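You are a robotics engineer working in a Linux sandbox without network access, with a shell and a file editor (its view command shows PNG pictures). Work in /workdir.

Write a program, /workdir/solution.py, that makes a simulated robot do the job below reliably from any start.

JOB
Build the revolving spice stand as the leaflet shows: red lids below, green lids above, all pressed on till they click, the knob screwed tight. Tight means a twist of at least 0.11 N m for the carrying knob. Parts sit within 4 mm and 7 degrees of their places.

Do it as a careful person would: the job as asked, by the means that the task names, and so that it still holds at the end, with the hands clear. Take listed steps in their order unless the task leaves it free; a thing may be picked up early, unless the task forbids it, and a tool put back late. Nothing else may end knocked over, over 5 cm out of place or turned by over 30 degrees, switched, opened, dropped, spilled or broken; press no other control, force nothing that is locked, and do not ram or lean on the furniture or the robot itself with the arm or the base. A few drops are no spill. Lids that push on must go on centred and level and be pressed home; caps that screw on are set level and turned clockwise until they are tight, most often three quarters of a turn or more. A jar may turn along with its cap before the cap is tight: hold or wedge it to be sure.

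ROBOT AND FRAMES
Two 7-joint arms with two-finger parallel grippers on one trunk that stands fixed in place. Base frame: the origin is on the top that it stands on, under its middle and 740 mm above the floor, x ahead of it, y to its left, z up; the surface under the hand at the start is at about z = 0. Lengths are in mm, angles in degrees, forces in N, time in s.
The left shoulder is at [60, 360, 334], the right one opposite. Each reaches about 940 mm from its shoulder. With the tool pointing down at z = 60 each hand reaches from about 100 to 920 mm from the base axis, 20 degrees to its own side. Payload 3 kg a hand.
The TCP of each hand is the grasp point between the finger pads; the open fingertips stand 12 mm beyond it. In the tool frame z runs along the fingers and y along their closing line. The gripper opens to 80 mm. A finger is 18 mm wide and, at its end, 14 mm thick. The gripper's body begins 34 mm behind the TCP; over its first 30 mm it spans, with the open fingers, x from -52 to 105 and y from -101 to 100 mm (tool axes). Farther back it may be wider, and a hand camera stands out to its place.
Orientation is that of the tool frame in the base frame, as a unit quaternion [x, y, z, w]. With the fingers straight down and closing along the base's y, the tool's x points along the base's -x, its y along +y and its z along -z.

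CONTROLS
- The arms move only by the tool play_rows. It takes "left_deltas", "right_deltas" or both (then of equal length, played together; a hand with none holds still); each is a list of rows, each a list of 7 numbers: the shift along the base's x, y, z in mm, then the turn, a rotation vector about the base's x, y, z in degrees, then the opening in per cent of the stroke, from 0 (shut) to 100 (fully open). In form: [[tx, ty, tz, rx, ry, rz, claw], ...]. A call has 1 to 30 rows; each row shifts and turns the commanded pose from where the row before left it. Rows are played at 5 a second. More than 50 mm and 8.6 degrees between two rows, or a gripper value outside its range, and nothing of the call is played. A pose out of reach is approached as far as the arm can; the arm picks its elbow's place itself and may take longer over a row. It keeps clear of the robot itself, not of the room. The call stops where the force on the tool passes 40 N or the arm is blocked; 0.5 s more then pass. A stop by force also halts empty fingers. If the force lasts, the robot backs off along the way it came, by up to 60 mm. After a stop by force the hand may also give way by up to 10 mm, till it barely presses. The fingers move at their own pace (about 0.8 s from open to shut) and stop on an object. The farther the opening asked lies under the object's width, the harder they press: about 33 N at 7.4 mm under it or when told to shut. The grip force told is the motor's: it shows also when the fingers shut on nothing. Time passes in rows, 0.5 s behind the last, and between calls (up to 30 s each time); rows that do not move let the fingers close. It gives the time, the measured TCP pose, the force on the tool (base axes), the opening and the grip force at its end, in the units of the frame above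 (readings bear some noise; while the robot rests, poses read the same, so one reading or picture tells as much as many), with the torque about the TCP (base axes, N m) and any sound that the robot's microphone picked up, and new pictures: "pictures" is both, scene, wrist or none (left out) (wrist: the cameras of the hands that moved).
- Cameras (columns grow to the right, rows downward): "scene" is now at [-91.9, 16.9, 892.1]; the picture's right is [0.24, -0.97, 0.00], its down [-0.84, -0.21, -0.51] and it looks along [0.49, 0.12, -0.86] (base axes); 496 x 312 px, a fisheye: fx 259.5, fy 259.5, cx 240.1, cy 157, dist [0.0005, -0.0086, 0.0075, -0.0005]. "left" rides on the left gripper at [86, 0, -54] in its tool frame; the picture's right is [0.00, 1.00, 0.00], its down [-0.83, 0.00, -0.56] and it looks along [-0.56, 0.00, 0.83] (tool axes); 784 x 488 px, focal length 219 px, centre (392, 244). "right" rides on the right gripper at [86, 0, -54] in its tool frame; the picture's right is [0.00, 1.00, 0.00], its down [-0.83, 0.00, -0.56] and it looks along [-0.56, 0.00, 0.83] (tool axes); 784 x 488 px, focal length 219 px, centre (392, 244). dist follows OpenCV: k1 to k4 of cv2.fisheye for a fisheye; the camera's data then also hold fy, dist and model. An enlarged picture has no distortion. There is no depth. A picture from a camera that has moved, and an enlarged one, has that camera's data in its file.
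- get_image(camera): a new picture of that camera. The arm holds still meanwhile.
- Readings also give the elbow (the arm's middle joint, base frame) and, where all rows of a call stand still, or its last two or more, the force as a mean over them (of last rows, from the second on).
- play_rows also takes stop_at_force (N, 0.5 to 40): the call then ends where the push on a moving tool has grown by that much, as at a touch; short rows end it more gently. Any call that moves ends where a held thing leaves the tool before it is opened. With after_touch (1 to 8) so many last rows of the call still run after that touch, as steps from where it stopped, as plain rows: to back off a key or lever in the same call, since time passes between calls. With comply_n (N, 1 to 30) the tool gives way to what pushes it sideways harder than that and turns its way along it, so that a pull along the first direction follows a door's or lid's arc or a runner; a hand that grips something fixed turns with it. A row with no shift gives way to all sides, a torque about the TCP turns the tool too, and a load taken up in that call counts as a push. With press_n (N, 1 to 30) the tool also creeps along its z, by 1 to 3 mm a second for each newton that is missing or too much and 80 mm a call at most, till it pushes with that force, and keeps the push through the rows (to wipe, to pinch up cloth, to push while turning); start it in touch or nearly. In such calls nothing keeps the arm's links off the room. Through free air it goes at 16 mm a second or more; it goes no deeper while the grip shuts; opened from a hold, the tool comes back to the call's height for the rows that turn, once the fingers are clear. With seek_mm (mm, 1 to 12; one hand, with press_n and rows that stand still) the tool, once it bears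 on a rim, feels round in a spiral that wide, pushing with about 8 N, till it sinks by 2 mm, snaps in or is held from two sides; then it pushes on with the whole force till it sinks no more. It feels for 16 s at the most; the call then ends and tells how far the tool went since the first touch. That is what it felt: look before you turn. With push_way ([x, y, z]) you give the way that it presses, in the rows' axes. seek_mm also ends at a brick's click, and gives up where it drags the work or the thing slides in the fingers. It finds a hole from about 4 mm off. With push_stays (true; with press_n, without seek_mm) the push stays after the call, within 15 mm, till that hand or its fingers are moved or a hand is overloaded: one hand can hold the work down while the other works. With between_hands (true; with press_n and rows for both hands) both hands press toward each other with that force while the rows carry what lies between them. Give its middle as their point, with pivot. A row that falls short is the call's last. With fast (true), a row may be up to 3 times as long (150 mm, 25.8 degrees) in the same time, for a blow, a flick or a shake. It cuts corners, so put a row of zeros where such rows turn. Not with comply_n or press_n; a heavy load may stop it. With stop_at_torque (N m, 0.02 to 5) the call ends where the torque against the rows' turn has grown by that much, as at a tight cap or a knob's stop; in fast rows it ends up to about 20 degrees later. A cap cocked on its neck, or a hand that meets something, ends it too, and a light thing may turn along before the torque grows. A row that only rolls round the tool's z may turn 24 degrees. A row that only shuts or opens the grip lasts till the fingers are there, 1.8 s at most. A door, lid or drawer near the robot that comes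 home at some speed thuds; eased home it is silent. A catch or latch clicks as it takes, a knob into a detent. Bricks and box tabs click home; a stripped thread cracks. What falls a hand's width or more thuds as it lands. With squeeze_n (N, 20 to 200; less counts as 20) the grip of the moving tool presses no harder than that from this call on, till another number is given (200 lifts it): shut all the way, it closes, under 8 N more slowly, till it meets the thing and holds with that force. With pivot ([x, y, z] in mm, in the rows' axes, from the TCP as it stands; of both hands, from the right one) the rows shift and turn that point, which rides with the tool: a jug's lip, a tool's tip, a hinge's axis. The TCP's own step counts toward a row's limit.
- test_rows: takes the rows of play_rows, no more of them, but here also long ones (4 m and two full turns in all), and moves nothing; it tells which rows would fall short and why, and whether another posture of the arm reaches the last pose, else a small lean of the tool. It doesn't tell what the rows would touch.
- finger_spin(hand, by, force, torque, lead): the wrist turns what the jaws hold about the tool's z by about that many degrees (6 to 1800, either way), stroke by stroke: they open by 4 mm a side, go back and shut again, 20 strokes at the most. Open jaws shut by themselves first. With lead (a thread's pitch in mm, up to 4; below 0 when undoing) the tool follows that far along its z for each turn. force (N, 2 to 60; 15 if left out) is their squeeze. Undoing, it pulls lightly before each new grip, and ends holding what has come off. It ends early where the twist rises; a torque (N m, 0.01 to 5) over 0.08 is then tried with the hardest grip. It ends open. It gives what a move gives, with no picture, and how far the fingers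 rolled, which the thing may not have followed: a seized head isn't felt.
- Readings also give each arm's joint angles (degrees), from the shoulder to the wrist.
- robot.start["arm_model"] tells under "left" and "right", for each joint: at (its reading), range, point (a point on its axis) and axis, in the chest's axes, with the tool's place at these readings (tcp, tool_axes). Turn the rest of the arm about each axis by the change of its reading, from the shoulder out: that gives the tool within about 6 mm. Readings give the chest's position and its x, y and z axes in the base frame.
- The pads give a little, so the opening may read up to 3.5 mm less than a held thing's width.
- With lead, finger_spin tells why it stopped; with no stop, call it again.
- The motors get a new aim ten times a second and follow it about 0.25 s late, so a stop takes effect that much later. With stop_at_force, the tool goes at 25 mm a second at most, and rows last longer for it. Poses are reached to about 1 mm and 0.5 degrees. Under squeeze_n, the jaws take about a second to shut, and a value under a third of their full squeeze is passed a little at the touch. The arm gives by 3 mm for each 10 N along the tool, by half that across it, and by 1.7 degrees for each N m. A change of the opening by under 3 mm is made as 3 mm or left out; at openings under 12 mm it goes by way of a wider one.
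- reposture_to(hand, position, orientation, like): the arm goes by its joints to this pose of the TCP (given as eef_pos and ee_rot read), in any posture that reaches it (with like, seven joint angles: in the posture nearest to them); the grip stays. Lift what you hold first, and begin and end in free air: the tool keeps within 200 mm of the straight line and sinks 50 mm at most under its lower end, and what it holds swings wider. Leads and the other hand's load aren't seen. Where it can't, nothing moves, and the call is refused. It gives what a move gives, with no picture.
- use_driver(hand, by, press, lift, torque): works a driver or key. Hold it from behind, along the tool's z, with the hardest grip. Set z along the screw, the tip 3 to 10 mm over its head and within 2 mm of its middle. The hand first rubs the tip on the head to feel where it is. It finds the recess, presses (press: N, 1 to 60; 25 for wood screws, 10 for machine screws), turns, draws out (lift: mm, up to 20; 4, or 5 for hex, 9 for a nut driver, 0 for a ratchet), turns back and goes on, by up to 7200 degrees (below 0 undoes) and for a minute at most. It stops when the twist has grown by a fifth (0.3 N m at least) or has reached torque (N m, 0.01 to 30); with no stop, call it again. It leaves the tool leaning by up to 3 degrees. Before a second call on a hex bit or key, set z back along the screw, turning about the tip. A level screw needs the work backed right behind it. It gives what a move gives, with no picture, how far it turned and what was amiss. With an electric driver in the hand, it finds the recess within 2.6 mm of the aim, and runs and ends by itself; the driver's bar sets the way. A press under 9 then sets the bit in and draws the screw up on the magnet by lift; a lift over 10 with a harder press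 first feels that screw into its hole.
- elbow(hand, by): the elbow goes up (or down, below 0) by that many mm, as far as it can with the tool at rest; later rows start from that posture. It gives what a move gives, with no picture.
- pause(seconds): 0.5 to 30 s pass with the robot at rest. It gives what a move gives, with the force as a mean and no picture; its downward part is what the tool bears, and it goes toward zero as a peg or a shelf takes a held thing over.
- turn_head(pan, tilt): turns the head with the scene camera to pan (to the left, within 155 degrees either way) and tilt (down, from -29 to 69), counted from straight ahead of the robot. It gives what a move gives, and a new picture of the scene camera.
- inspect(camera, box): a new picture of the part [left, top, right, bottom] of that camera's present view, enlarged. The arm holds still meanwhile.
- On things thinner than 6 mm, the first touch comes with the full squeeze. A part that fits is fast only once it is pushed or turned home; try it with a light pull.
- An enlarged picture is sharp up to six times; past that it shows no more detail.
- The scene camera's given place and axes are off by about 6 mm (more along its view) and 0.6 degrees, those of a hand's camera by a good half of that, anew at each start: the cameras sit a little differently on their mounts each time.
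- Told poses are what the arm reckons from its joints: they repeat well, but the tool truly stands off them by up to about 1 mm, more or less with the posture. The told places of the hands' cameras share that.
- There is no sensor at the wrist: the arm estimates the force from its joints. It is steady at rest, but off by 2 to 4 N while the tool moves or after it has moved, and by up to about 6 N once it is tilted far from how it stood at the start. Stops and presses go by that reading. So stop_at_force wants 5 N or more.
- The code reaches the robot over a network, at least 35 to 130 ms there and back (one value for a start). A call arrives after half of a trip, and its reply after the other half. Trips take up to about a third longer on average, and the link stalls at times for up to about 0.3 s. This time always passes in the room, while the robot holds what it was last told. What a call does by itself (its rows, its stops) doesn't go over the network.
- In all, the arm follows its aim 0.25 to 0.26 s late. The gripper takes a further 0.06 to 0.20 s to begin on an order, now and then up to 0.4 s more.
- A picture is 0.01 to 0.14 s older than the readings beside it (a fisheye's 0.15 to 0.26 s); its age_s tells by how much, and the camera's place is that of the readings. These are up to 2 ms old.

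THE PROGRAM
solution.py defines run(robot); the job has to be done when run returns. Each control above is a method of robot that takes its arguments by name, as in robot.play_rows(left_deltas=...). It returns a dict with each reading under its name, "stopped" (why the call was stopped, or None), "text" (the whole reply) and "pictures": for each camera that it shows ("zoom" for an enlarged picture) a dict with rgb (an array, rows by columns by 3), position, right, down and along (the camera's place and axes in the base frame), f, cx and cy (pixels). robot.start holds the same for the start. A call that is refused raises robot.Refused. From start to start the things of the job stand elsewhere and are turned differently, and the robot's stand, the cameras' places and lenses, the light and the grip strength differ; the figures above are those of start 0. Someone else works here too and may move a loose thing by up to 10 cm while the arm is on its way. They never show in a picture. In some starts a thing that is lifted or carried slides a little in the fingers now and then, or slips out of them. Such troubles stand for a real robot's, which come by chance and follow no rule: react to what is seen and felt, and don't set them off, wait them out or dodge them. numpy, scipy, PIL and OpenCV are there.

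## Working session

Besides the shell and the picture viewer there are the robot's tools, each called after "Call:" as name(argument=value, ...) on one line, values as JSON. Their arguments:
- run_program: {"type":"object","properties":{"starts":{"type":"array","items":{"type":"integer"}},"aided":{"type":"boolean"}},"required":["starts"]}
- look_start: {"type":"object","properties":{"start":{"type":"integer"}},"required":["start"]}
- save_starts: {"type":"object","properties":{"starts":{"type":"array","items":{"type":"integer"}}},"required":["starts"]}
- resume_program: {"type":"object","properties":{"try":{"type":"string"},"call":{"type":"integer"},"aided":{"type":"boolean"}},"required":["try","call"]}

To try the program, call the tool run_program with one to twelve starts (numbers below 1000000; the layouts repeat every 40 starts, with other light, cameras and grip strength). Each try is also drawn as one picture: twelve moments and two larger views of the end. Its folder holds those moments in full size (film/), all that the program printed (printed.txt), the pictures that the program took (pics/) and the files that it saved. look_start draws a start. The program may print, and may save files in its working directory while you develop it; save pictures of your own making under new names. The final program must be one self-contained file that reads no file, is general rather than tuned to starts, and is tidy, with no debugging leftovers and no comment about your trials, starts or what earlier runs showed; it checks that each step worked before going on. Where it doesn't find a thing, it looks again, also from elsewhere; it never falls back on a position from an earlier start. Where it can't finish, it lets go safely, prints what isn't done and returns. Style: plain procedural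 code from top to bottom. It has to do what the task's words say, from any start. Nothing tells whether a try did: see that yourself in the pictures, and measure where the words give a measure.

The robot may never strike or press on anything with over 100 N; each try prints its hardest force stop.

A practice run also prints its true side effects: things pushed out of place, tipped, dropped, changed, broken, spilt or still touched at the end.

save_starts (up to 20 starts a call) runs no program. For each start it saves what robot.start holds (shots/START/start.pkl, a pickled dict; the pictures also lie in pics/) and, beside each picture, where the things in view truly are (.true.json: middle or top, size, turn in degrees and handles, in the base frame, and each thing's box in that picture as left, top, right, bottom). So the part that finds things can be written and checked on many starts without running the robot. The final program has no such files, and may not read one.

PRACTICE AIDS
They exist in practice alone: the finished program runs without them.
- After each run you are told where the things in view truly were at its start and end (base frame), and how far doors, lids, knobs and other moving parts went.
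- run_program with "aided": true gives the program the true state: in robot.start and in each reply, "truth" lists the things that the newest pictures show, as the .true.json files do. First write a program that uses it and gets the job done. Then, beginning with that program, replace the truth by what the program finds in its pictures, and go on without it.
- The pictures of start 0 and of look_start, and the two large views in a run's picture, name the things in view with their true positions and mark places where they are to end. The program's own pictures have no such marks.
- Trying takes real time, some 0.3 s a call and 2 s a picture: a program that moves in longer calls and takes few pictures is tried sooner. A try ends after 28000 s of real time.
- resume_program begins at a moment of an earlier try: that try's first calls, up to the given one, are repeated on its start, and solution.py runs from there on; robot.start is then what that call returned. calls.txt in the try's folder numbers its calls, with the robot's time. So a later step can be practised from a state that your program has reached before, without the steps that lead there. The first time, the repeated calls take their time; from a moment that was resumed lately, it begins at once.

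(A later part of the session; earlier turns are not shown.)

```bash
cd /workdir && cat src/50_survey.py
```

```text
# ------------------------------------------------------ surveying the table

CELL = 3.0
GRID = np.stack(np.meshgrid(np.arange(0, 900, CELL), np.arange(-801, 801, CELL), [0.0], indexing='ij'), -1)[:, :, 0]
VIEWPOINTS = ((330, 440, 30), (590, 440, 12), (600, 260, 12), (600, 70, 12), (310, 90, 30))


def shades(picture):
    """Redness, lightness and blueness against the table's; not a number where the hand is in view."""
    log = cv2.GaussianBlur(picture['log'], (0, 0), 0.7)
    image = np.dstack([log[..., 0] - log[..., 1], log.mean(2), log[..., 2] - log[..., 0]])
    v, u = np.indices(log.shape[:2])
    side = abs(u - 392)
    image[(v > 395) | ((v > 285) & (side > 55 + 0.3 * (v - 285)) & (side < 135 + 1.1 * (v - 285)))] = np.nan

    def terms(u, v):
        u, v = u / 392 - 1, v / 244 - 1
        return np.stack([1 + 0 * u, u, v, u * u, u * v, v * v], -1).astype(np.float32)

    pixels = project(picture, GRID[40:235:3, 65:470:3])
    values = sample(image, pixels)
    valid = ~np.isnan(values[..., 0])
    A, values = terms(*pixels[valid].T), values[valid]
    miss = values - np.median(values[GRID[40:235:3, 65:470:3, 0][valid] < 580], 0)
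    for tolerance in (2.0, 1.5, 1.0):
        table = (abs(miss) < tolerance * np.array([0.025, 0.25, 0.035])).all(1)
        field = np.linalg.solve(A[table].T @ A[table] + np.diag([0, 1, 1, 3, 3, 3]), A[table].T @ values[table])
        miss = values - A @ field
    return image - terms(u, v) @ field.astype(np.float32)


def top_views(pictures, *heights):
    """What the five steepest pictures show over every cell at each height."""
    views, slants = [], []
    for picture in pictures:
        view = np.array([sample(picture['shades'], project(picture, GRID + z * UP)) for z in heights])
        slant = np.linalg.norm((GRID - picture['eye'])[..., :2], axis=2) / picture['eye'][2]
        slant[np.isnan(view[..., 0]).any(0)] = 9
        view[:, slant > 1.3] = np.nan
        views.append(view)
        slants.append(slant)
    return np.take_along_axis(np.stack(views, 1), np.argsort(slants, axis=0)[None, :5, ..., None], 1)


def agreed(evidence):
    """The lower median of the views, where there are any."""
    count = (~np.isnan(evidence)).sum(0, keepdims=True)
    return np.nan_to_num(np.take_along_axis(np.sort(evidence, 0), np.maximum(count - 1, 0) // 2, 0)[0])


def ramp(value, zero, one):
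    return np.clip((value - zero) / (one - zero), 0, 1)


def disc_mean(image, outer, inner=-1.0):
    n = int(outer / CELL) + 1
    r = CELL * np.hypot(*np.mgrid[-n:n + 1, -n:n + 1])
    kernel = ((r <= outer) & (r > inner)).astype(np.float32)
    return cv2.filter2D(image.astype(np.float32), -1, kernel / kernel.sum())


def spot_score(sign, radius):
    """How much a sign fills a disc and not the ring round it."""
    return disc_mean(sign, radius) - disc_mean(sign, radius + 16, radius + 8)


def near(p, radius):
    return np.hypot(GRID[..., 0] - p[0], GRID[..., 1] - p[1]) < radius


def read_table(pictures):
    """Maps of the table: where it is covered, where by brown card, and how much each cell looks like each part."""
    for picture in pictures:
        picture['shades'] = shades(picture)
    views = top_views(pictures, 7, 35, 60, 70)
    red, light, blue = np.moveaxis(views[0], -1, 0)
    odd = np.maximum(ramp(abs(red), 0.05, 0.13), ramp(blue, 0.04, 0.12))
    bare = ndimage.binary_opening(ndimage.median_filter(np.nan_to_num(odd, nan=1).min(0), 3) < 0.5, iterations=2)
    labels = ndimage.label(bare)[0]
    bare = labels == np.bincount(labels[bare]).argmax()
    upright = views[:3, ..., 2].min(0)
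    scores = {
        'foot': spot_score(agreed(ramp(blue, 0.1, 0.22) * ramp(-light, -0.3, 0)), 63),
        'carousel': spot_score(agreed(ramp(blue, 0.03, 0.1) * ramp(light, -0.3, 0)), 77),
        'red lid': spot_score(agreed(ramp(red, 0.25, 0.5)), 20),
        'green lid': spot_score(agreed(ramp(-red, 0.15, 0.35)), 20),
        'knob': spot_score(agreed(ramp(blue, 0.1, 0.22) * ramp(-light, 0.05, 0.3)), 13),
        'spacer': spot_score(agreed(ramp(views[3, ..., 1], 0.2, 0.7)), 11) * ramp(disc_mean(agreed(upright), 9), 0, 0.03),
        'jar': spot_score(agreed(ramp(upright, 0.02, 0.14)), 19),
    }
    if len(state['built']) > 1:
        scores['foot'] = spot_score(~bare & near(state['axis'], 190), 80)
    for kind, score in scores.items():
        score -= np.maximum(disc_mean(~bare, RADIUS[kind] + 26, RADIUS[kind] + 16) - 0.4, 0)
    return {'bare': bare, 'card': agreed(red) > 0.1, 'scores': scores}


def furniture_of(maps, free):
    """Points on the carton and the leaning leaflet, which stand behind the parts."""
    blocked = ndimage.binary_opening(~maps['bare'] & free & (GRID[..., 0] > 520), np.ones((15, 15)))
    heights = np.zeros(blocked.shape)
    labels, count = ndimage.label(blocked)
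    for i in range(1, count + 1):
        piece = labels == i
        front = np.percentile(GRID[piece, 0], 0.5)
        slope = np.clip(15 + 1.9 * (GRID[piece, 0] - front), 0, 275)
        heights[piece] = 125 if maps['card'][piece].mean() > 0.4 else slope
    heights = ndimage.maximum_filter(heights, 3)[::3, ::3]
    solid = heights[..., None] > np.arange(0, 300, 12)
    i, j, k = np.nonzero(solid & ~ndimage.binary_erosion(solid, border_value=1))
    return GRID[3 * i, 3 * j] + 12 * (k[:, None] + 0.5) * UP


def table_area(bare):
    """The cells where a part may stand, and the back, right and left bounds of the room."""
    sides = GRID[0, bare[50:170].mean(0) > 0.5, 1]
    back = GRID[bare.sum(1) > 25, 0, 0].max()
    free = (GRID[..., 0] < back) & (GRID[..., 1] > sides.min() + 15) & (GRID[..., 1] < sides.max() - 10)
    free &= ~(near((45, 360), 100) | near((45, -360), 100) | near((0, 0), 65))
    return free, (back, sides.min(), sides.max() + 40)


def survey():
    """Pictures of the whole table from above, by both hands, from other places each time."""
    shots = []
    offset = 25 * level(120.0 * state['surveys']) * (state['surveys'] > 0)
    state['surveys'] += 1
    for hand in SIDE:
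        park(OTHER[hand])
        state['gap'][hand] = STROKE
        for x, y, tilt in VIEWPOINTS:
            if travel(hand, np.array([x, y * SIDE[hand], 370.0]) + offset, pointing(0, tilt)):
                shots.append((hand, call('get_image', camera=hand)['pictures'][hand]))
    return shots


def overlook(spot):
    """Brings a camera high over a spot, that of the hand already at work if it can. Gives the hand."""
    R = pointing(0, 20)
    for hand in sorted(SIDE, key=lambda hand: pose(hand)[0][2]):
        for pull in (0, 70, 140, 210):
            p = spot + pull * unit([450, 150 * SIDE[hand], 0] - spot) + 330 * UP
            if posture(hand, p, R) is not None:
                park(OTHER[hand])
                if travel(hand, p, R):
                    return hand
    raise Failed('no camera gets over a part')


def lying(kind, spot, yaw):
    """A part that lies on its side with its middle over a spot and its top toward yaw."""
    R = about(2, yaw) @ about(1, 85.9 if kind == 'knob' else 90)
    height = 14.5 if kind == 'knob' else RADIUS[kind]
    return {'kind': kind, 'p': spot + height * UP - R[:, 2] * HEIGHT[kind] / 2, 'R': R}


def is_lying(part):
    return lean(part['R'][:, 2]) > 45


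def middle_of(part):
    return part['p'] + part['R'][:, 2] * HEIGHT[part['kind']] / 2


def recognise(kind, spot):
    """The part near a spot as a close look shows it, standing or lying, with its match."""
    part = {'kind': kind, 'p': spot, 'R': np.eye(3)}
    picture = picture_of(overlook(spot), part, 15 if kind == 'carousel' else 60)
    seen = fit(picture, part, ON_TABLE, 14, swung(part, range(-45, 45, 3) if kind == 'carousel' else [0]))
    if seen['match'] < 0.7 and kind != 'carousel':
        part = lying(kind, spot, 0)
        part = fit(picture, part, ON_TABLE, 30, swung(part, range(0, 360, 10), pivot=spot))
        guesses = swung(part, [end + angle for end in (0, 180) for angle in range(-6, 7, 2)], pivot=middle_of(part))
        seen = max(seen, fit(picture, part, ON_TABLE, 6, guesses), key=lambda seen: seen['match'])
    return seen


def take_stock(shots, kinds):
    """Notes where the stand, the loose parts of these kinds and the furniture are."""
    maps = read_table([corrected(*shot) for shot in shots])
    free, state['walls'] = table_area(maps['bare'])

    def best(score):
        cell = np.unravel_index(np.where(free, score, 0).argmax(), score.shape)
        return GRID[cell].copy(), score[cell] * free[cell]

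    spot, score = best(maps['scores']['foot'])
    if score < 0.4:
        raise Failed('the stand is not to be seen')
    if len(state['built']) < 2 or apart(spot, state['axis']) > 15:
        state['axis'] = spot
    state['built'] = [renewed(part) for part in state['built']] or [place_of('foot', 0)]
    free &= ~near(spot, 90 if len(state['built']) < 2 else 105)

    state['loose'], unknown = [], []
    for kind in kinds:
        missing = COUNT[kind] - sum(part['kind'] == kind for part in state['built'])
        for _ in range(missing + 3):
            spot, score = best(maps['scores'][kind])
            if not missing or score < 0.2:
                break
            maps['scores'][kind][near(spot, RADIUS[kind] + 20)] = 0
            lid = kind.endswith('lid')
            part = {'kind': kind, 'p': spot, 'R': np.eye(3), 'match': score} if lid else recognise(kind, spot)
            if part['match'] > 0.42 and all(apart(middle_of(part), middle_of(other)) > 25 for other in state['loose']):
                state['loose'].append(part)
                missing -= 1
                for end in (part['p'], middle_of(part), 2 * middle_of(part) - part['p']):
                    free &= ~near(end, RADIUS[kind] + 12)
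            elif score > 0.6:
                unknown.append(spot)
    state['furniture'] = np.concatenate([furniture_of(maps, free)] + [
        column(30, 0, 70, *spot[:2]) for spot in unknown if free[near(spot, 5)].all()])
```

```bash
cd /workdir && cat src/60_handling.py
```

```text
# ------------------------------------------------------ taking and carrying

TILTS = (0, 15, -15, 30, -30, 45, 60)
SLANTS = (-45, 70, -52, 82, 62, 89, -86)
THREADED = ('carousel', 'spacer', 'knob')


def grip_at(x, z, yaw, tilt, width, play=8.0, back=0.0):
    """The tool's pose in a part's frame, the width that it grips, and how much wider it opens on each side."""
    R = pointing(yaw, tilt)
    return {'p': [x, 0, z] - back * R[:, 2], 'R': R, 'tilt': tilt, 'width': width, 'play': play}


def grips(part, goal):
    """The ways to hold a part that is to go to a goal, the better ones first."""
    kind = part['kind']
    tilts = TILTS if 'tier' not in goal else TILTS[:1 if kind == 'knob' else 3 if kind in THREADED else 5]
    if is_lying(part):
        z, width = {'knob': (65, 31.5), 'jar': (40, 44), 'spacer': (50, 24)}[kind]
        return [grip_at(0, z, 180 * (tilt > 0), tilt, width, back=1.5) for tilt in SLANTS]
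    if kind == 'carousel' and goal.get('tier') == 0:
        return [grip_at(CUP_CIRCLE, 17.3 + abs(tilt) / 8, yaw, tilt, 2 * CUP_OUTSIDE, 4)
                for tilt in tilts for yaw in (180 + 35, 180 - 35)]
    if kind == 'carousel':
        return [grip_at(0, 24, 45, tilt, 2 * HUB, 5) for tilt in tilts]
    if kind.endswith('lid'):
        return [grip_at(0, 1.7 + level(abs(tilt)) @ [12, 9, 0], 0, tilt, 45.6) for tilt in tilts]
    z, width = {'knob': (69, 31.5), 'jar': (46, 44), 'spacer': (67, 24)}[kind]
    return [grip_at(0, z, 0, tilt, width) for tilt in tilts]


def alike(part):
    """The turns about its axis that leave a part as good as it was."""
    if part['kind'] == 'carousel' and part.get('tier') != 0:
        return range(0, 360, 90)
    return range(0, 360, 180 if is_lying(part) else 15)


def clear_height(part):
    """How far over its place a part is held while the hand looks."""
    if 'tier' not in part:
        return 75.0
    if part['kind'] in THREADED:
        return ROD_TOP + 30 - part['p'][2]
    return 85.0 if part['kind'] == 'jar' else 60.0


def stances(hand, part, grip, cloud):
    """The tool poses that hold a part in its place and can be reached from above, the best first."""
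    found = []
    gap, over = grip['width'] + 2 * grip['play'], clear_height(part)
    close_by = cloud[(abs(cloud - part['p'])[:, :2] < 260).all(1)]
    for turn in alike(part):
        frame = part['R'] @ about(2, turn)
        p, R = part['p'] + frame @ grip['p'], frame @ grip['R']
        top = p + over * UP
        if part['kind'] == 'spacer' and 'tier' in part:
            p[2] = ROD_TOP - 29
        ends = [posture(hand, end, R) for end in (p, top)] if R[2, 2] < 0 else [None]
        if any(q is None for q in ends) or abs(ends[0] - ends[1]).max() > 70:
            continue
        room = 20
        for at in np.linspace(p, top, int(over / 30) + 2):
            room = min(room, hand_gap(at, R, gap, close_by)) if room > 2 else room
        if room > 2:
            room = min(room, *(arm_gap(hand, q, cloud) - 3 for q in ends))
        if room > 2:
            spare = min(np.minimum(q - JOINT_RANGE[:, 0], JOINT_RANGE[:, 1] - q).min() for q in ends)
            merit = 4 * np.log(room) + 0.15 * min(spare, 30) - 0.01 * abs(ends[0][6] + 45)
            found.append({'p': p, 'R': R, 'over': top, 'merit': merit})
    return sorted(found, key=lambda stance: -stance['merit'])


def best_plan(parts, goal):
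    """The best way to bring one of the parts to a goal with one hand, or None."""
    best = {'merit': -np.inf}
    everything, puts = obstacles(), {}
    for rank in range(len(TILTS)):
        for part in parts:
            for grip in grips(part, goal)[rank:rank + 1]:
                for hand in SIDE:
                    key = hand, rank, is_lying(part)
                    if key not in puts:
                        puts[key] = stances(hand, goal, grip, everything)
                    merit = puts[key][0]['merit'] - 0.25 * abs(grip['tilt']) if puts[key] else -np.inf
                    hopeless = merit + 15.5 <= best['merit'] or any(
                        (hand, grip['tilt']) == tried[:2] and apart(part['p'], tried[2]) < 15 for tried in state['no way'])
                    takes = [] if hopeless else stances(hand, part, grip, obstacles(part))
                    if takes and merit + takes[0]['merit'] > best['merit']:
                        best = {'hand': hand, 'part': part, 'grip': grip, 'merit': merit + takes[0]['merit']}
        if best['merit'] > 21 and rank % 2 == 0:
            break
    return best if 'hand' in best else None


def hover(hand, part, grip, cloud):
    """Goes over a part's place, turned so that the hand can come down there. Gives that stance, or None."""
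    for stance in stances(hand, part, grip, cloud)[:6]:
        if travel(hand, stance['over'], stance['R'], [(stance['p'], stance['R'])]):
            return stance
    return None


def locate(hand, part):
    """Fits a loose part anew from where the hand is."""
    guesses = swung(part, range(-45, 45, 3) if part['kind'] == 'carousel' else [0])
    if is_lying(part):
        guesses = swung(part, [end + angle for end in (0, 180) for angle in range(-9, 10, 3)], pivot=middle_of(part))
    seen = inspect_part(hand, part, ON_TABLE, 12, guesses)
    if seen['match'] < 0.45:
        raise Failed(f"the {part['kind']} is not where it was")
    part.update(p=seen['p'], R=seen['R'] if len(guesses) > 1 else part['R'])


def lower(hand, by, force=7.0, step=5.0):
    """Goes down until it has gone that far or touches. Tells whether it touched."""
    return bool(rise(hand, -by, step, may_stop=True, stop_at_force=force)['stopped'])


def pick(hand, part, grip):
    """Grips a part and lifts it."""
    park(OTHER[hand])
    state['grip'][hand] = grip
    state['gap'][hand] = grip['width'] + 2 * grip['play']
    takes = []
    for _ in range(3):
        stance = None if takes else hover(hand, part, grip, obstacles(part))
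        if stance:
            locate(hand, part)
            takes = [take for take in stances(hand, part, grip, obstacles(part))
                     if np.linalg.norm(turn_of(take['R'] @ stance['R'].T)) < 12]
    if not takes:
        state['no way'].append((hand, grip['tilt'], part['p']))
        raise Blocked(f"the {hand} hand finds no way to the {part['kind']}")
    glide(hand, takes[0]['p'] + 45 * UP, takes[0]['R'])
    if lower(hand, 45, 9, 15):
        raise Failed(f"the fingers met something at the {part['kind']}")
    jaws(hand, 0)
    if not -5 < opening(hand) - grip['width'] < 2:
        raise Failed(f"the fingers did not close on the {part['kind']}")
    state['loose'] = [other for other in state['loose'] if other is not part]
    take_up(hand, part)
    rise(hand, 75, 20)


def check_load(hand):
    """Looks how the part really sits in the fingers."""
    p, R = pose(hand)
    load = carried(hand)
    seen = inspect_part(hand, load, IN_HAND, 3, frame=R)
    if seen['match'] < 0.6:
        again = inspect_part(hand, load, IN_HAND, 10, swung(load, range(-24, 25, 2), R[:, 1], p + 3 * R[:, 2]), R)
        seen = max(seen, again, key=lambda seen: seen['match'])
    if seen['match'] < 0.3:
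        raise Failed(f"the {load['kind']} does not sit in the fingers as it should")
    take_up(hand, seen)


def line_up(hand, p, axis=UP, step=20.0):
    """Sets the held part's axis and brings the middle of its underside to p."""
    load, R = state['load'][hand], state['aim'][hand][1]
    R = turned(np.degrees(np.cross(R @ load['R'][:, 2], axis))) @ R
    glide(hand, p - R @ load['p'], R, step)


def let_go(hand, by=75.0):
    """Opens the fingers and draws the hand up."""
    state['load'][hand] = None
    jaws(hand, state['grip'][hand]['width'] + 2 * state['grip'][hand]['play'])
    rise(hand, by, 20)


def free_places(part):
    """Places on the table with room all round a part, the handiest first."""
    spots = GRID[50:215:8, 60:475:8].reshape(-1, 3)
    room = cKDTree(obstacles(part)[:, :2]).query(spots[:, :2])[0]
    merit = np.minimum(room, 110) - 0.1 * np.linalg.norm(spots - [400, 0, 0], axis=1)
    chosen = []
    for i in np.argsort(-merit):
        if room[i] > RADIUS[part['kind']] + 20 and all(apart(spots[i], c) > 70 for c in chosen + [part['p']]):
            chosen.append(spots[i])
    places = [{'kind': part['kind'], 'p': spot, 'R': np.eye(3)} for spot in chosen[:8]]
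    return places + [lying(part['kind'], spot, bearing(spot - state['axis'])) for spot in chosen[:8] if is_lying(part)]


def put_down(hand, places):
    """Sets the held part on the first of the places that the hand can reach."""
    for place in places:
        if hover(hand, place, state['grip'][hand], obstacles()):
            check_load(hand)
            line_up(hand, place['p'] + 12 * UP, place['R'][:, 2])
            lower(hand, 14, 6)
            let_go(hand)
            state['loose'].append(place)
            return
    raise Failed(f'the {hand} hand finds no place to put its load down')


def make_way(wanted):
    """Stands one of the wanted parts where it can be gripped, or else moves one of their neighbours."""
    def distance(part):
        return min(apart(part['p'], other['p']) for other in wanted)

    for part in sorted(state['loose'], key=distance):
        places = free_places(part) if distance(part) < RADIUS[part['kind']] + 150 else []
        for i, place in enumerate(places):
            plan = best_plan([part], place)
            if plan:
                pick(plan['hand'], part, plan['grip'])
                put_down(plan['hand'], places[i:])
                return
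    raise Failed(f"no {wanted[0]['kind']} is in reach")
```

```bash
cd /workdir && cat src/70_steps.py src/80_begin.py; cat dev/none.py; ls dev; cat dev/dbg.py 2>/dev/null
```

```text
# -------------------------------------------------------- building the stand

ORDER = (('carousel', 0), ('jar', 0), ('red lid', 0), ('spacer', 0),
         ('carousel', 1), ('jar', 1), ('green lid', 1), ('knob', 1))
TWIST, PITCH = 0.17, 1.25


def place_of(kind, tier, cup=None):
    """Where a part belongs on the stand as that stands now."""
    R = about(2, state['yaw'][tier])
    p = state['axis'] + (SEAT[kind] + TIER * tier) * UP + (0 if cup is None else R @ CUPS[cup])
    return {'kind': kind, 'tier': tier, 'cup': cup, 'p': p, 'R': R}


def renewed(place):
    return place_of(place['kind'], place['tier'], place['cup'])


def open_places():
    """The places that are still empty, step by step of the leaflet."""
    filled = {(part['kind'], part['tier'], part['cup']) for part in state['built']}
    steps = [[place_of(kind, tier, cup) for cup in ([None] if kind in THREADED else range(4))
              if (kind, tier, cup) not in filled] for kind, tier in ORDER]
    return [places for places in steps if places]


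def sight_stand(hand):
    """Fits the stand anew by its highest carousel, or by its foot."""
    part = [part for part in state['built'] if part['kind'] in ('foot', 'carousel')][-1]
    bare = part['kind'] == 'foot'
    for search in (10, 30):
        guesses = swung(part, [0] if bare else range(-42, 45, 3))
        seen = inspect_part(hand, part, ON_TABLE if bare else ON_STAND, search, guesses)
        if seen['match'] > 0.5:
            break
    if seen['match'] < 0.35:
        raise Failed('the stand is not where it was')
    state['axis'] = seen['p'] * [1, 1, 0]
    if not bare:
        state['yaw'][part['tier']:] = bearing(seen['R'][:, 0])
    state['built'] = [renewed(part) for part in state['built']]


def sight_rod(hand):
    """Brings the camera over the stand, clear of the held part, and gives the rod's axis."""
    p, R = state['aim'][hand]
    load = state['load'][hand]
    clear = max(72, load['p'][0] + RADIUS[load['kind']] + 25)
    travel(hand, p + (state['axis'] - p - R @ [clear, 0, MOUNT[2]]) * [1, 1, 0] + 10 * UP, R)
    sight_stand(hand)
    rod = inspect_part(hand, {'kind': 'rod', 'p': state['axis'], 'R': np.eye(3)}, (3, 3, 0.3, 0.001, 0.001, 0.001), 3)
    axis = rod['p'] * [1, 1, 0] if rod['match'] > 0.6 else state['axis']
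    if not travel(hand, p, R):
        raise Failed(f'the {hand} hand finds no way back to the rod')
    return axis


def height_of(hand):
    return carried(hand)['p'][2]


def thread(hand):
    """Brings the bore of the held part over the end of the rod."""
    for _ in range(3):
        axis = sight_rod(hand)
        check_load(hand)
        inward = (pose(hand)[0] - carried(hand)['p']) * [1, 1, 0] / CUP_CIRCLE
        line_up(hand, axis + 0.5 * inward + (ROD_TOP + 4) * UP, unit(UP - 0.008 * inward))
        lower(hand, 13, 8)
        check_load(hand)
        if height_of(hand) < ROD_TOP - 3 and apart(carried(hand)['p'], axis) < 4:
            return
        rise(hand, 40, 20)
    raise Failed(f"the {carried(hand)['kind']} does not go onto the rod")


def slide_on(hand, goal):
    """Lowers a carousel or the spacer down the rod, as far as the rod's end lets the hand go."""
    thread(hand)
    way = height_of(hand) - goal['p'][2] + 1
    if apart(pose(hand)[0], goal['p']) < 20:
        way = min(way, pose(hand)[0][2] - ROD_TOP + 29)
    lower(hand, way, 9)
    if goal['kind'] == 'carousel':
        state['yaw'][goal['tier']:] = bearing(carried(hand)['R'][:, 0])
    let_go(hand, goal['p'][2] + clear_height(goal) - height_of(hand))


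def seat_jar(hand, goal):
    for _ in range(3):
        sight_stand(hand)
        check_load(hand)
        seat = renewed(goal)['p']
        line_up(hand, seat + 84 * UP)
        lower(hand, 86, 6)
        if height_of(hand) < seat[2] + 4:
            return let_go(hand, 85)
        rise(hand, seat[2] + 85 - height_of(hand), 20)
    raise Failed('the jar does not go into its cup')


def press(hand):
    """Presses down in rising steps until something snaps. Tells whether it did."""
    for force in (6, 12, 20, 28):
        lower(hand, 20, force)
        if 'snap' in state['now']['text']:
            return True
    return False


def press_lid(hand, goal):
    sight_stand(hand)
    jar = place_of('jar', goal['tier'], goal['cup'])
    seen = inspect_part(hand, jar, ON_STAND, 4)
    jar = seen if seen['match'] > 0.35 else jar
    check_load(hand)
    line_up(hand, jar['p'] + 73 * jar['R'][:, 2], jar['R'][:, 2])
    snapped = press(hand)
    let_go(hand, 60)
    if not snapped:
        raise Failed(f"the {goal['kind']} did not click")


def tighten(hand):
    """Spins the knob between the fingers until it twice stops them with its twist."""
    state['load'][hand] = None
    stops = 0
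    for by in (1800, 360, 360, 360, 180, 180):
        reply = call('finger_spin', hand=hand, by=90 if stops else by, force=15, torque=TWIST, lead=PITCH)
        state['aim'][hand] = pose(hand)
        stops = stops + 1 if 'twist' in (reply['stopped'] or '') else 0
        if stops > 1 and reply['fingers rolled'] < 20:
            return let_go(hand, 60)
    raise Failed('the knob does not get tight')


def screw_on(hand, goal):
    thread(hand)
    tighten(hand)


def find_at(hand, goal, search=4):
    """Fits the part that belongs in a place."""
    guesses = swung(goal, range(-42, 45, 3)) if goal['kind'] == 'carousel' else None
    if goal['kind'] == 'knob':
        guesses = [(goal['p'] + height * UP, goal['R']) for height in range(0, 10, 3)]
    return inspect_part(hand, goal, UNBOUND, search, guesses)


def sits(seen, goal):
    miss = seen['p'] - goal['p']
    return seen['match'] > 0.4 and np.linalg.norm(miss) < 3.8 and abs(miss[2]) < 2 and lean(seen['R'][:, 2]) < 5


def confirm(hand, goal):
    """Counts a part as built if the camera sees it in its place."""
    if not sits(find_at(hand, renewed(goal)), renewed(goal)):
        sight_stand(hand)
        if not sits(find_at(hand, renewed(goal)), renewed(goal)):
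            raise Failed(f"the {goal['kind']} is not seen in its place")
    state['built'].append(renewed(goal))
    state['pending'] = None


def mount(hand, goal):
    """Brings the held part to its place and fixes it there."""
    kind = goal['kind']
    if not hover(hand, goal, state['grip'][hand], obstacles()):
        return put_down(hand, free_places(carried(hand)))
    state['pending'] = goal
    {'carousel': slide_on, 'spacer': slide_on, 'jar': seat_jar, 'knob': screw_on}.get(kind, press_lid)(hand, goal)
    confirm(hand, goal)


def add_part(places):
    """Fills one of the places, or makes way for that."""
    kind = places[0]['kind']
    parts = [part for part in state['loose'] if part['kind'] == kind]
    if not parts:
        raise Failed(f'no {kind} is to be seen')
    for goal in places:
        plan = best_plan([part for part in parts if not is_lying(part)], goal)
        if plan:
            pick(plan['hand'], plan['part'], plan['grip'])
            return mount(plan['hand'], goal)
    make_way(parts)


def review(goal):
    """Looks whether a part has been left at the place where a trouble arose, and finishes it."""
    kind, grip = goal['kind'], grips(goal, goal)[0]
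    for hand in sorted(SIDE, key=lambda hand: apart(shoulder(hand), goal['p']), reverse=state['surveys'] % 2 == 1):
        park(OTHER[hand])
        state['grip'][hand], state['gap'][hand] = grip, grip['width'] + 2 * grip['play']
        stance = hover(hand, goal, grip, obstacles())
        if stance:
            break
    else:
        raise Failed(f'the place of the {kind} is out of reach')
    sight_stand(hand)
    goal = renewed(goal)
    seen = find_at(hand, goal, 10)
    if seen['match'] < 0.45:
        state['pending'] = None
    elif kind == 'knob' or kind.endswith('lid'):
        glide(hand, seen['p'] + (grip['p'][2] + 40) * UP)
        lower(hand, 40, 9)
        if kind == 'knob':
            tighten(hand)
        else:
            jaws(hand, 0)
            press(hand)
            let_go(hand, 60)
        confirm(hand, goal)
    elif sits(seen, goal):
        confirm(hand, goal)
    else:
        pick(hand, {'kind': kind, 'p': seen['p'], 'R': np.eye(3)}, grip)
        mount(hand, goal)


# --------------------------------------------------------------- the whole

def begin(robot):
    state.update({
        'robot': robot, 'now': dict(robot.start), 'loose': [], 'built': [], 'pending': None, 'no way': [],
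        'axis': np.zeros(3), 'yaw': np.zeros(2), 'furniture': np.zeros((0, 3)), 'walls': (900, -700, 800),
        'surveys': 0, 'calibrated': [], 'camera fix': {hand: np.zeros(6) for hand in SIDE},
        'focal': {hand: robot.start['pictures'][hand]['f'] for hand in SIDE},
        'gap': dict.fromkeys(SIDE, STROKE), 'grip': dict.fromkeys(SIDE), 'load': dict.fromkeys(SIDE)})
    state['aim'] = {hand: pose(hand) for hand in SIDE}


def free_hands():
    """Sets down what the hands hold and draws them up."""
    for hand in SIDE:
        if state['load'][hand]:
            rise(hand, max(0, 100 - pose(hand)[0][2]), 20, may_stop=True)
            put_down(hand, free_places(carried(hand)))
        elif state['grip'][hand] and pose(hand)[0][2] < 300:
            let_go(hand)
        state['grip'][hand] = None


def build():
    """Looks the table over and goes on with the stand until it is whole."""
    free_hands()
    shots = survey()
    if len(state['calibrated']) < 2:
        take_stock(shots, ['carousel'])
    for hand in reversed(SIDE):
        if hand not in state['calibrated']:
            calibrate(hand)
    take_stock(shots, COUNT)
    if state['pending']:
        review(renewed(state['pending']))
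    for _ in range(60):
        if not open_places():
            return
        try:
            add_part(open_places()[0])
        except Blocked as trouble:
            print(f'Planning anew: {trouble}.')


def run(robot):
    begin(robot)
    for _ in range(10):
        try:
            build()
            break
        except (Failed, robot.Refused) as trouble:
            print(f'Looking again: {trouble}.')
    try:
        free_hands()
        for hand in sorted(SIDE, key=lambda hand: pose(hand)[0][2]):
            park(hand)
    except (Failed, robot.Refused) as trouble:
        print(f'The hands are not clear: {trouble}.')
    missing = [place['kind'] for places in open_places() for place in places]
    print('Not done: ' + ', '.join(missing) + '.' if missing else 'The stand is built and its knob is tight.')

S.py
dbg.py
e1.py
e10.py
e11.py
e2.py
e3.py
e4.py
e5.py
e6.py
e7.py
e8.py
e9.py
f1.py
f2.py
f3.py
f4.py
f5.py
fitdim.py
kin.py
lib0.py
none.py
show.py
sv.py
t.sh
tr.sh
u.py
v1.py
v2.py
# ---- development only
import pickle as _pk, time as _tm, os as _os
np.set_printoptions(linewidth=220,suppress=True,precision=2)
_n={'call':0,'fit':0}
def log(*a):
    with open('trace.txt','a') as f: print('[%d t=%.0f]'%(_n['call'],state['now'].get('t',0) if 'now' in state else 0),*a,file=f)
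_call=call
def call(control,**k):
    _n['call']+=1
    try: r=_call(control,**k)
    except Exception as e:
        log('REFUSED',control,e); raise
    extra=[l for l in r['text'].split('\n') if not l.startswith(('left_','right_','chest','head','t:','every row','left joints','right joints')) and 'times; it has' not in l and l.strip()]
    opts={a:b for a,b in k.items() if not a.endswith('deltas') and a not in('like','orientation','position','box','camera','hand')}
    h=k.get('hand') or ('left' if 'left_deltas' in k else 'right')
    if control not in('inspect','get_image') and (extra or opts or r.get('stopped')):
        log(control,h,opts,'p',r.get(h+'_eef_pos'),'F',r.get(h+'_ft_force'),'T',r.get(h+'_ft_torque'),'open',r.get(h+'_opening'),'|',' / '.join(extra)[:420])
    return r
_fit=fit
def fit(picture,part,freedom,search,turns=None,frame=np.eye(3)):
    s=_fit(picture,part,freedom,search,turns,frame); _n['fit']+=1
    im=np.clip((np.exp(picture['log'])-8),0,255); im=np.clip(im*(130/im.mean()),0,255).astype(np.uint8)[...,::-1].copy()
    for u,v in outline(picture,part['kind'],s['p'],s['R'])[1][::2]:
        if abs(u)<3000 and abs(v)<3000: cv2.circle(im,(int(u*16),int(v*16)),16,(255,0,255),-1,cv2.LINE_AA,4)
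    im=im[::-1,::-1].copy(); cv2.putText(im,'%d %s %.2f'%(_n['fit'],part['kind'],s['match']),(5,25),0,.8,(0,255,255),2)
    cv2.imwrite('fit_%03d.jpg'%_n['fit'],im,[1,85])
    _pk.dump(({**picture,'log':None,'rgb':cv2.imencode('.png',np.rint(np.exp(picture['log'])-8).astype(np.uint8))[1]},{k:v for k,v in part.items() if k in('kind','p','R')},freedom,search,turns,frame),open('fit_%03d.pkl'%_n['fit'],'wb'))
    log('fit',_n['fit'],part['kind'],'match %.2f'%s['match'],'p',s['p'],'moved',(s['p']-part['p'])@frame,'turn',turn_of(s['R']@part['R'].T)@frame)
    return s
_read=read_table
def read_table(pictures,*a):
    _pk.dump(([{**p,'log':None,'rgb':cv2.imencode('.png',np.rint(np.exp(p['log'])-8).astype(np.uint8))[1]} for p in pictures],[{k:v for k,v in b.items() if k in('kind','p','R')} for b in state['built']]),open('survey_%d.pkl'%state['surveys'],'wb'))
    return _read(pictures,*a)
_stock=take_stock
def take_stock(shots,kinds):
    state['quiet']=True
    _stock(shots,kinds); state['quiet']=len(kinds)<2
    log('survey',len(shots),'walls',np.array(state['walls']),'axis',state['axis'][:2],'n',len(state['loose'])+len(state['built']),'; '.join('%s %d %d%s %.2f'%(p['kind'][:3],*p['p'][:2],'L' if p['R'][2,2]<.7 else '',p['match']) for p in state['loose'] if 'lid' not in p['kind']))
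def save_state(name):
    keep={k:v for k,v in state.items() if k not in('robot','now','views')}
    keep['_now']={k:v for k,v in state['now'].items() if k.startswith(('left_','right_'))}
    for p in keep['loose']+keep['built']+[l for l in keep['load'].values() if l]: p.pop('picture',None)
    _pk.dump((keep,_n),open(name+'.pkl','wb')); log('SAVED',name)
def load_state(robot,blob):
    import base64,zlib
    keep,n=_pk.loads(zlib.decompress(base64.b64decode(blob))); keep.pop('_now',0); state.update(keep,robot=robot,now=dict(robot.start)); _n.update(n)
def _failed(self,*a):
    Exception.__init__(self,*a); log('FAILED',*a); save_state('failed_%d'%_n['call'])
Failed.__init__=_failed
_pick=pick
def pick(hand,part,grip):
    log('PICK',part['kind'],hand,part['p'],'tilt',grip['tilt'],'cpu %.0f'%_tm.process_time()); return _pick(hand,part,grip)
_lower=lower
def lower(hand,by,*a):
    r=_lower(hand,by,*a); c=carried(hand)
    if c: log('LOWER',c['kind'],'by %.0f'%by,a,'rel',c['p']-state['axis'],r,'lag %.1f'%(pose(hand)[0][2]-state['aim'][hand][0][2]))
    return r
_said=set()
_call2=call
def call(control,**k):
    r=_call2(control,**k)
    for t in r.get('truth') or []:
        if state.get('quiet',True) or not any(w in t['name'] for w in('jar','spacer','foot','knob')): continue
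        c=np.array(t['centre']); mine=state['loose']+state['built']+[x for x in map(carried,SIDE) if x]+([renewed(state['pending'])] if state['pending'] else [])
        d=min(np.linalg.norm(m['p']+m['R'][:,2]*(81 if m['kind']=='foot' else HEIGHT[m['kind']]/2)-c) for m in mine)
        key=(t['name'],*np.round(c/10))
        if (d>12 or (t.get('tilt',0)>10 and 'knob' not in t['name'] and c[2]<40)) and key not in _said:
            _said.add(key); log('TRUTH unmatched',t['name'],c,'tilt',t.get('tilt'),'d %.0f'%d,'hands',pose('left')[0].round(),pose('right')[0].round())
    return r
_confirm=confirm
def confirm(hand,goal):
    _confirm(hand,goal); log('BUILT',goal['kind'],goal['tier'],goal['cup']); save_state('s%d'%_n['call'])
```

```bash
cd /workdir && cat dev/t.sh dev/show.py dev/S.py; ls runs | tail; W=260 dev/t.sh 029_start13 'PICK|LOWER|FAILED|TRUTH|BUILT|fit (6[5-9]|7[0-9]|8[0-9]|9[0-1]) ' | sed -n '1,200p' | awk '/\[3[3-9][0-9] |\[4[0-9][0-9] /' | head -70
```

```text
#!/bin/bash
# t.sh run pattern
d=$(ls -d /workdir/runs/$1*| head -1)
grep -E "${2:-.}" $d/trace.txt | sed -E 's/ +/ /g; s/\[ /[/g; s/ \]/]/g; s/ moved/ mv/; s/the force on the tool changed.*got/TOUCH/; s/play_rows //; s/ match//' | cut -c1-${W:-150}
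#!/usr/bin/env python3
"""show.py run [fit numbers | pics names] -> tmp/a.png"""
import sys,glob; sys.path.insert(0,'/workdir/dev')
from u import *
d=glob.glob('/workdir/runs/'+sys.argv[1]+'*')[0]; ims=[]
for a in sys.argv[2:]:
    if ':' in a and a[0].isdigit(): f=[d+'/fit_%03d.jpg'%i for i in range(int(a.split(':')[0]),int(a.split(':')[1])+1)]
    elif a.isdigit(): f=[d+'/fit_%03d.jpg'%int(a)]
    elif '/' in a: f=sorted(glob.glob('/workdir/runs/'+a))
    else: f=sorted(glob.glob(d+'/pics/*'+a+'*.png'))
    for x in f:
        im=np.array(Image.open(x).convert('RGB'))
        if x.endswith(('left.png','right.png')): im=im[::-1,::-1]
        ims.append(cv2.resize(im,(784,488)))
n=len(ims); c=1 if n==1 else 2 if n<=4 else 3 if n<=9 else 4
sheet(ims,c,'a.png',min(1,1500/(784*c)))
"""offline access to src"""
import glob,pickle,sys,types
sys.path.insert(0,'/workdir/dev')
exec(''.join(open(f).read() for f in sorted(glob.glob('/workdir/src/*.py'))))
from u import sheet
from PIL import Image
np.set_printoptions(linewidth=220,suppress=True,precision=2)
def unpic(p):
    rgb=cv2.imdecode(p['rgb'],1); return {**p,'rgb':rgb,'log':np.log(rgb.astype(np.float32)+8)}
def rundir(run): return run if run.startswith('/') else '/workdir/runs/'+run
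def loadfit(run,i):
    pic,part,freedom,search,turns,frame=pickle.load(open(rundir(run)+'/fit_%03d.pkl'%i,'rb'))[:6]
    return unpic(pic),part,freedom,search,turns,frame
def overlay(pic,px,text=''):
    im=pic['rgb'].astype(float); im=np.clip(im*130/im.mean(),0,255).astype(np.uint8).copy()
    for u,v in px:
        if abs(u)<3000 and abs(v)<3000: cv2.circle(im,(int(u*16),int(v*16)),14,(255,0,255),-1,cv2.LINE_AA,4)
    im=im[::-1,::-1].copy(); cv2.putText(im,text,(5,25),0,.8,(255,255,0),2); return im
def old(p): return {'rgb':p['rgb'],'position':p['eye'],'right':p['axes'][:,0],'down':p['axes'][:,1],'along':p['axes'][:,2],'f':p['f'],'cx':p['middle'][0]+.5,'cy':p['middle'][1]+.5}
def loadstate(path):
    keep,n=pickle.load(open(glob.glob('/workdir/runs/'+path)[0],'rb')); state.clear(); state.update(keep); state['now']=keep.get('_now',{})
def set_hand(hand,q):
    p,R=forward(hand,q)[:2]; state['aim'][hand]=(p,R)
    state['now'].update({hand+'_eef_pos':p,hand+'_ee_rot':Rotation.from_matrix(R).as_quat(),hand+'_joint angles':q,hand+'_opening':45})
023_start2
024_start2
025_start2
026_start2
027_start2
028_start1
028_start5
029_start1
029_start13
029_start5
[349 t=453] fit 65 knob 0.46 p [201.04 -198.66 11.38] mv [-21.46 5.34 -0.36] turn [0. 0. -0.54]
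[349 t=453] fit 66 knob 0.48 p [201.04 -198.68 11.02] mv [0. -0.02 -0.37] turn [0. 0. 0.06]
[353 t=457] fit 67 spacer 0.93 p [146.33 -138.1 0.06] mv [-0.67 -0.1 0.06] turn [0. -0. 0.]
[357 t=463] fit 68 jar 0.85 p [321.28 -568.12 0.12] mv [0.28 -1.12 0.12] turn [-0. -0. 0.02]
[360 t=464] fit 69 jar 0.82 p [441.48 -563. 0.15] mv [-2.52 1. 0.15] turn [-0. -0. 0.03]
[363 t=466] fit 70 jar 0.86 p [304.67 -465.4 0.03] mv [-1.33 -0.4 0.03] turn [0. -0. 0.05]
[367 t=474] fit 71 jar 0.79 p [389.12 277.59 0.24] mv [-0.88 1.59 0.24] turn [0. -0. -0.01]
[367 t=474] PICK red lid left [258. -315. 0.] tilt -15 cpu 24
[374 t=490] fit 72 red lid 1.00 p [257.36 -313.33 -0.23] mv [-0.64 1.67 -0.23] turn [0. 0. -0.2]
[382 t=504] fit 73 carousel 0.61 p [442.93 -239.33 20.53] mv [-1.66 -0.31 0.53] turn [-0.06 0.15 11.51]
[383 t=504] fit 74 jar 0.22 p [498.43 -255.94 23.66] mv [3.96 -0.48 -0.54] turn [0.17 0.28 -1.31]
[384 t=504] fit 75 red lid 0.78 p [491.67 -264.94 142.58] mv [-0.1 -0.75 -0.5] turn [-0.1 0.09 0.25]
[386 t=507] LOWER red lid by 20 (6,) rel [51.64 -16.61 91.58] True lag 0.0
[387 t=509] LOWER red lid by 20 (12,) rel [52.86 -17.16 90.08] True lag 0.0
[388 t=510] TRUTH unmatched jar lid [470. -194. 92.] tilt 3 d 13 hands [499. -259. 103.] [472. -360. 783.]
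[388 t=510] LOWER red lid by 20 (20,) rel [55.68 -19.08 87.77] True lag 0.0
[389 t=512] TRUTH unmatched spice jar [494. -268. 57.] tilt 9 d 13 hands [502. -262. 100.] [472. -360. 784.]
[389 t=512] LOWER red lid by 20 (28,) rel [59.46 -22.6 85.17] False lag 0.0
[391 t=515] TRUTH unmatched jar lid [565. -193. 9.] tilt 180 d 106 hands [498. -259. 142.] [472. -360. 783.]
[391 t=515] FAILED the left hand stopped short: None
[435 t=560] fit 76 carousel 0.92 p [505.07 -413.45 0.26] mv [-1.93 0.55 0.26] turn [0. -0. -43.77]
[439 t=564] fit 77 knob 0.21 p [253.42 -198.79 -0.01] mv [-7.58 2.21 -0.01] turn [0. -0. 0.]
[439 t=564] fit 78 knob 0.59 p [200.87 -199.29 11.73] mv [-21.63 1.71 -0.01] turn [-0. 0. 0.31]
[439 t=564] fit 79 knob 0.59 p [200.86 -198.47 11.71] mv [-0.01 0.82 -0.03] turn [-0. 0. -0.26]
[443 t=568] fit 80 spacer 0.91 p [146.28 -138.04 0.07] mv [-0.72 -0.04 0.07] turn [0. -0. 0.]
[447 t=575] fit 81 jar 0.82 p [441.77 -563.01 0.13] mv [-2.23 0.99 0.13] turn [-0. -0. 0.04]
[450 t=576] fit 82 jar 0.86 p [321.22 -568.37 0.16] mv [-2.78 -1.37 0.16] turn [-0. -0. 0.03]
[453 t=577] fit 83 jar 0.81 p [305.34 -465.34 0.08] mv [-0.66 -3.34 0.08] turn [0. -0. 0.08]
[457 t=585] fit 84 jar 0.79 p [389.26 277.95 0.26] mv [-0.74 1.95 0.26] turn [0. -0. 0.02]
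[464 t=599] fit 85 carousel 0.77 p [441.99 -239.66 20.01] mv [-0.93 -0.33 0.01] turn [-0.12 0. -9.94]
[465 t=599] fit 86 red lid 0.06 p [495.3 -258.41 79.01] mv [5.33 6.03 -2.99] turn [0.17 -0.03 -0.06]
[465 t=599] PICK red lid left [567. -195. 0.] tilt 0 cpu 30
[469 t=606] fit 87 red lid 0.97 p [563.78 -193.27 1.46] mv [-3.22 1.73 1.46] turn [-0. 0. -0.17]
[477 t=618] fit 88 carousel 0.82 p [442.18 -239.37 20.31] mv [0.19 0.29 0.31] turn [-0.16 0.02 0.02]
[478 t=618] fit 89 jar 0.89 p [489.89 -264.1 24.54] mv [-0.28 0.05 0.34] turn [-0.09 0.07 -0.12]
[479 t=618] fit 90 red lid 0.95 p [489.67 -263.66 140.97] mv [1.43 -0.15 0.79] turn [-0.01 0.93 -0.]
[481 t=621] LOWER red lid by 20 (6,) rel [48.03 -25.18 92.65] True lag 0.0
[482 t=622] LOWER red lid by 20 (12,) rel [47.92 -25.25 91.95] True lag 0.0
[483 t=624] LOWER red lid by 20 (20,) rel [48.7 -25.47 90.55] True lag 0.0
[484 t=625] LOWER red lid by 20 (28,) rel [49.76 -27.24 90.14] True lag 0.0
[486 t=627] FAILED the red lid did not click
```

```bash
cd /workdir && python3 dev/show.py 029_start13 72:77 && nproc && free -g | head -2
```

```text
2
               total        used        free      shared  buff/cache   available
Mem:               3           0           3           0           0           3
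```

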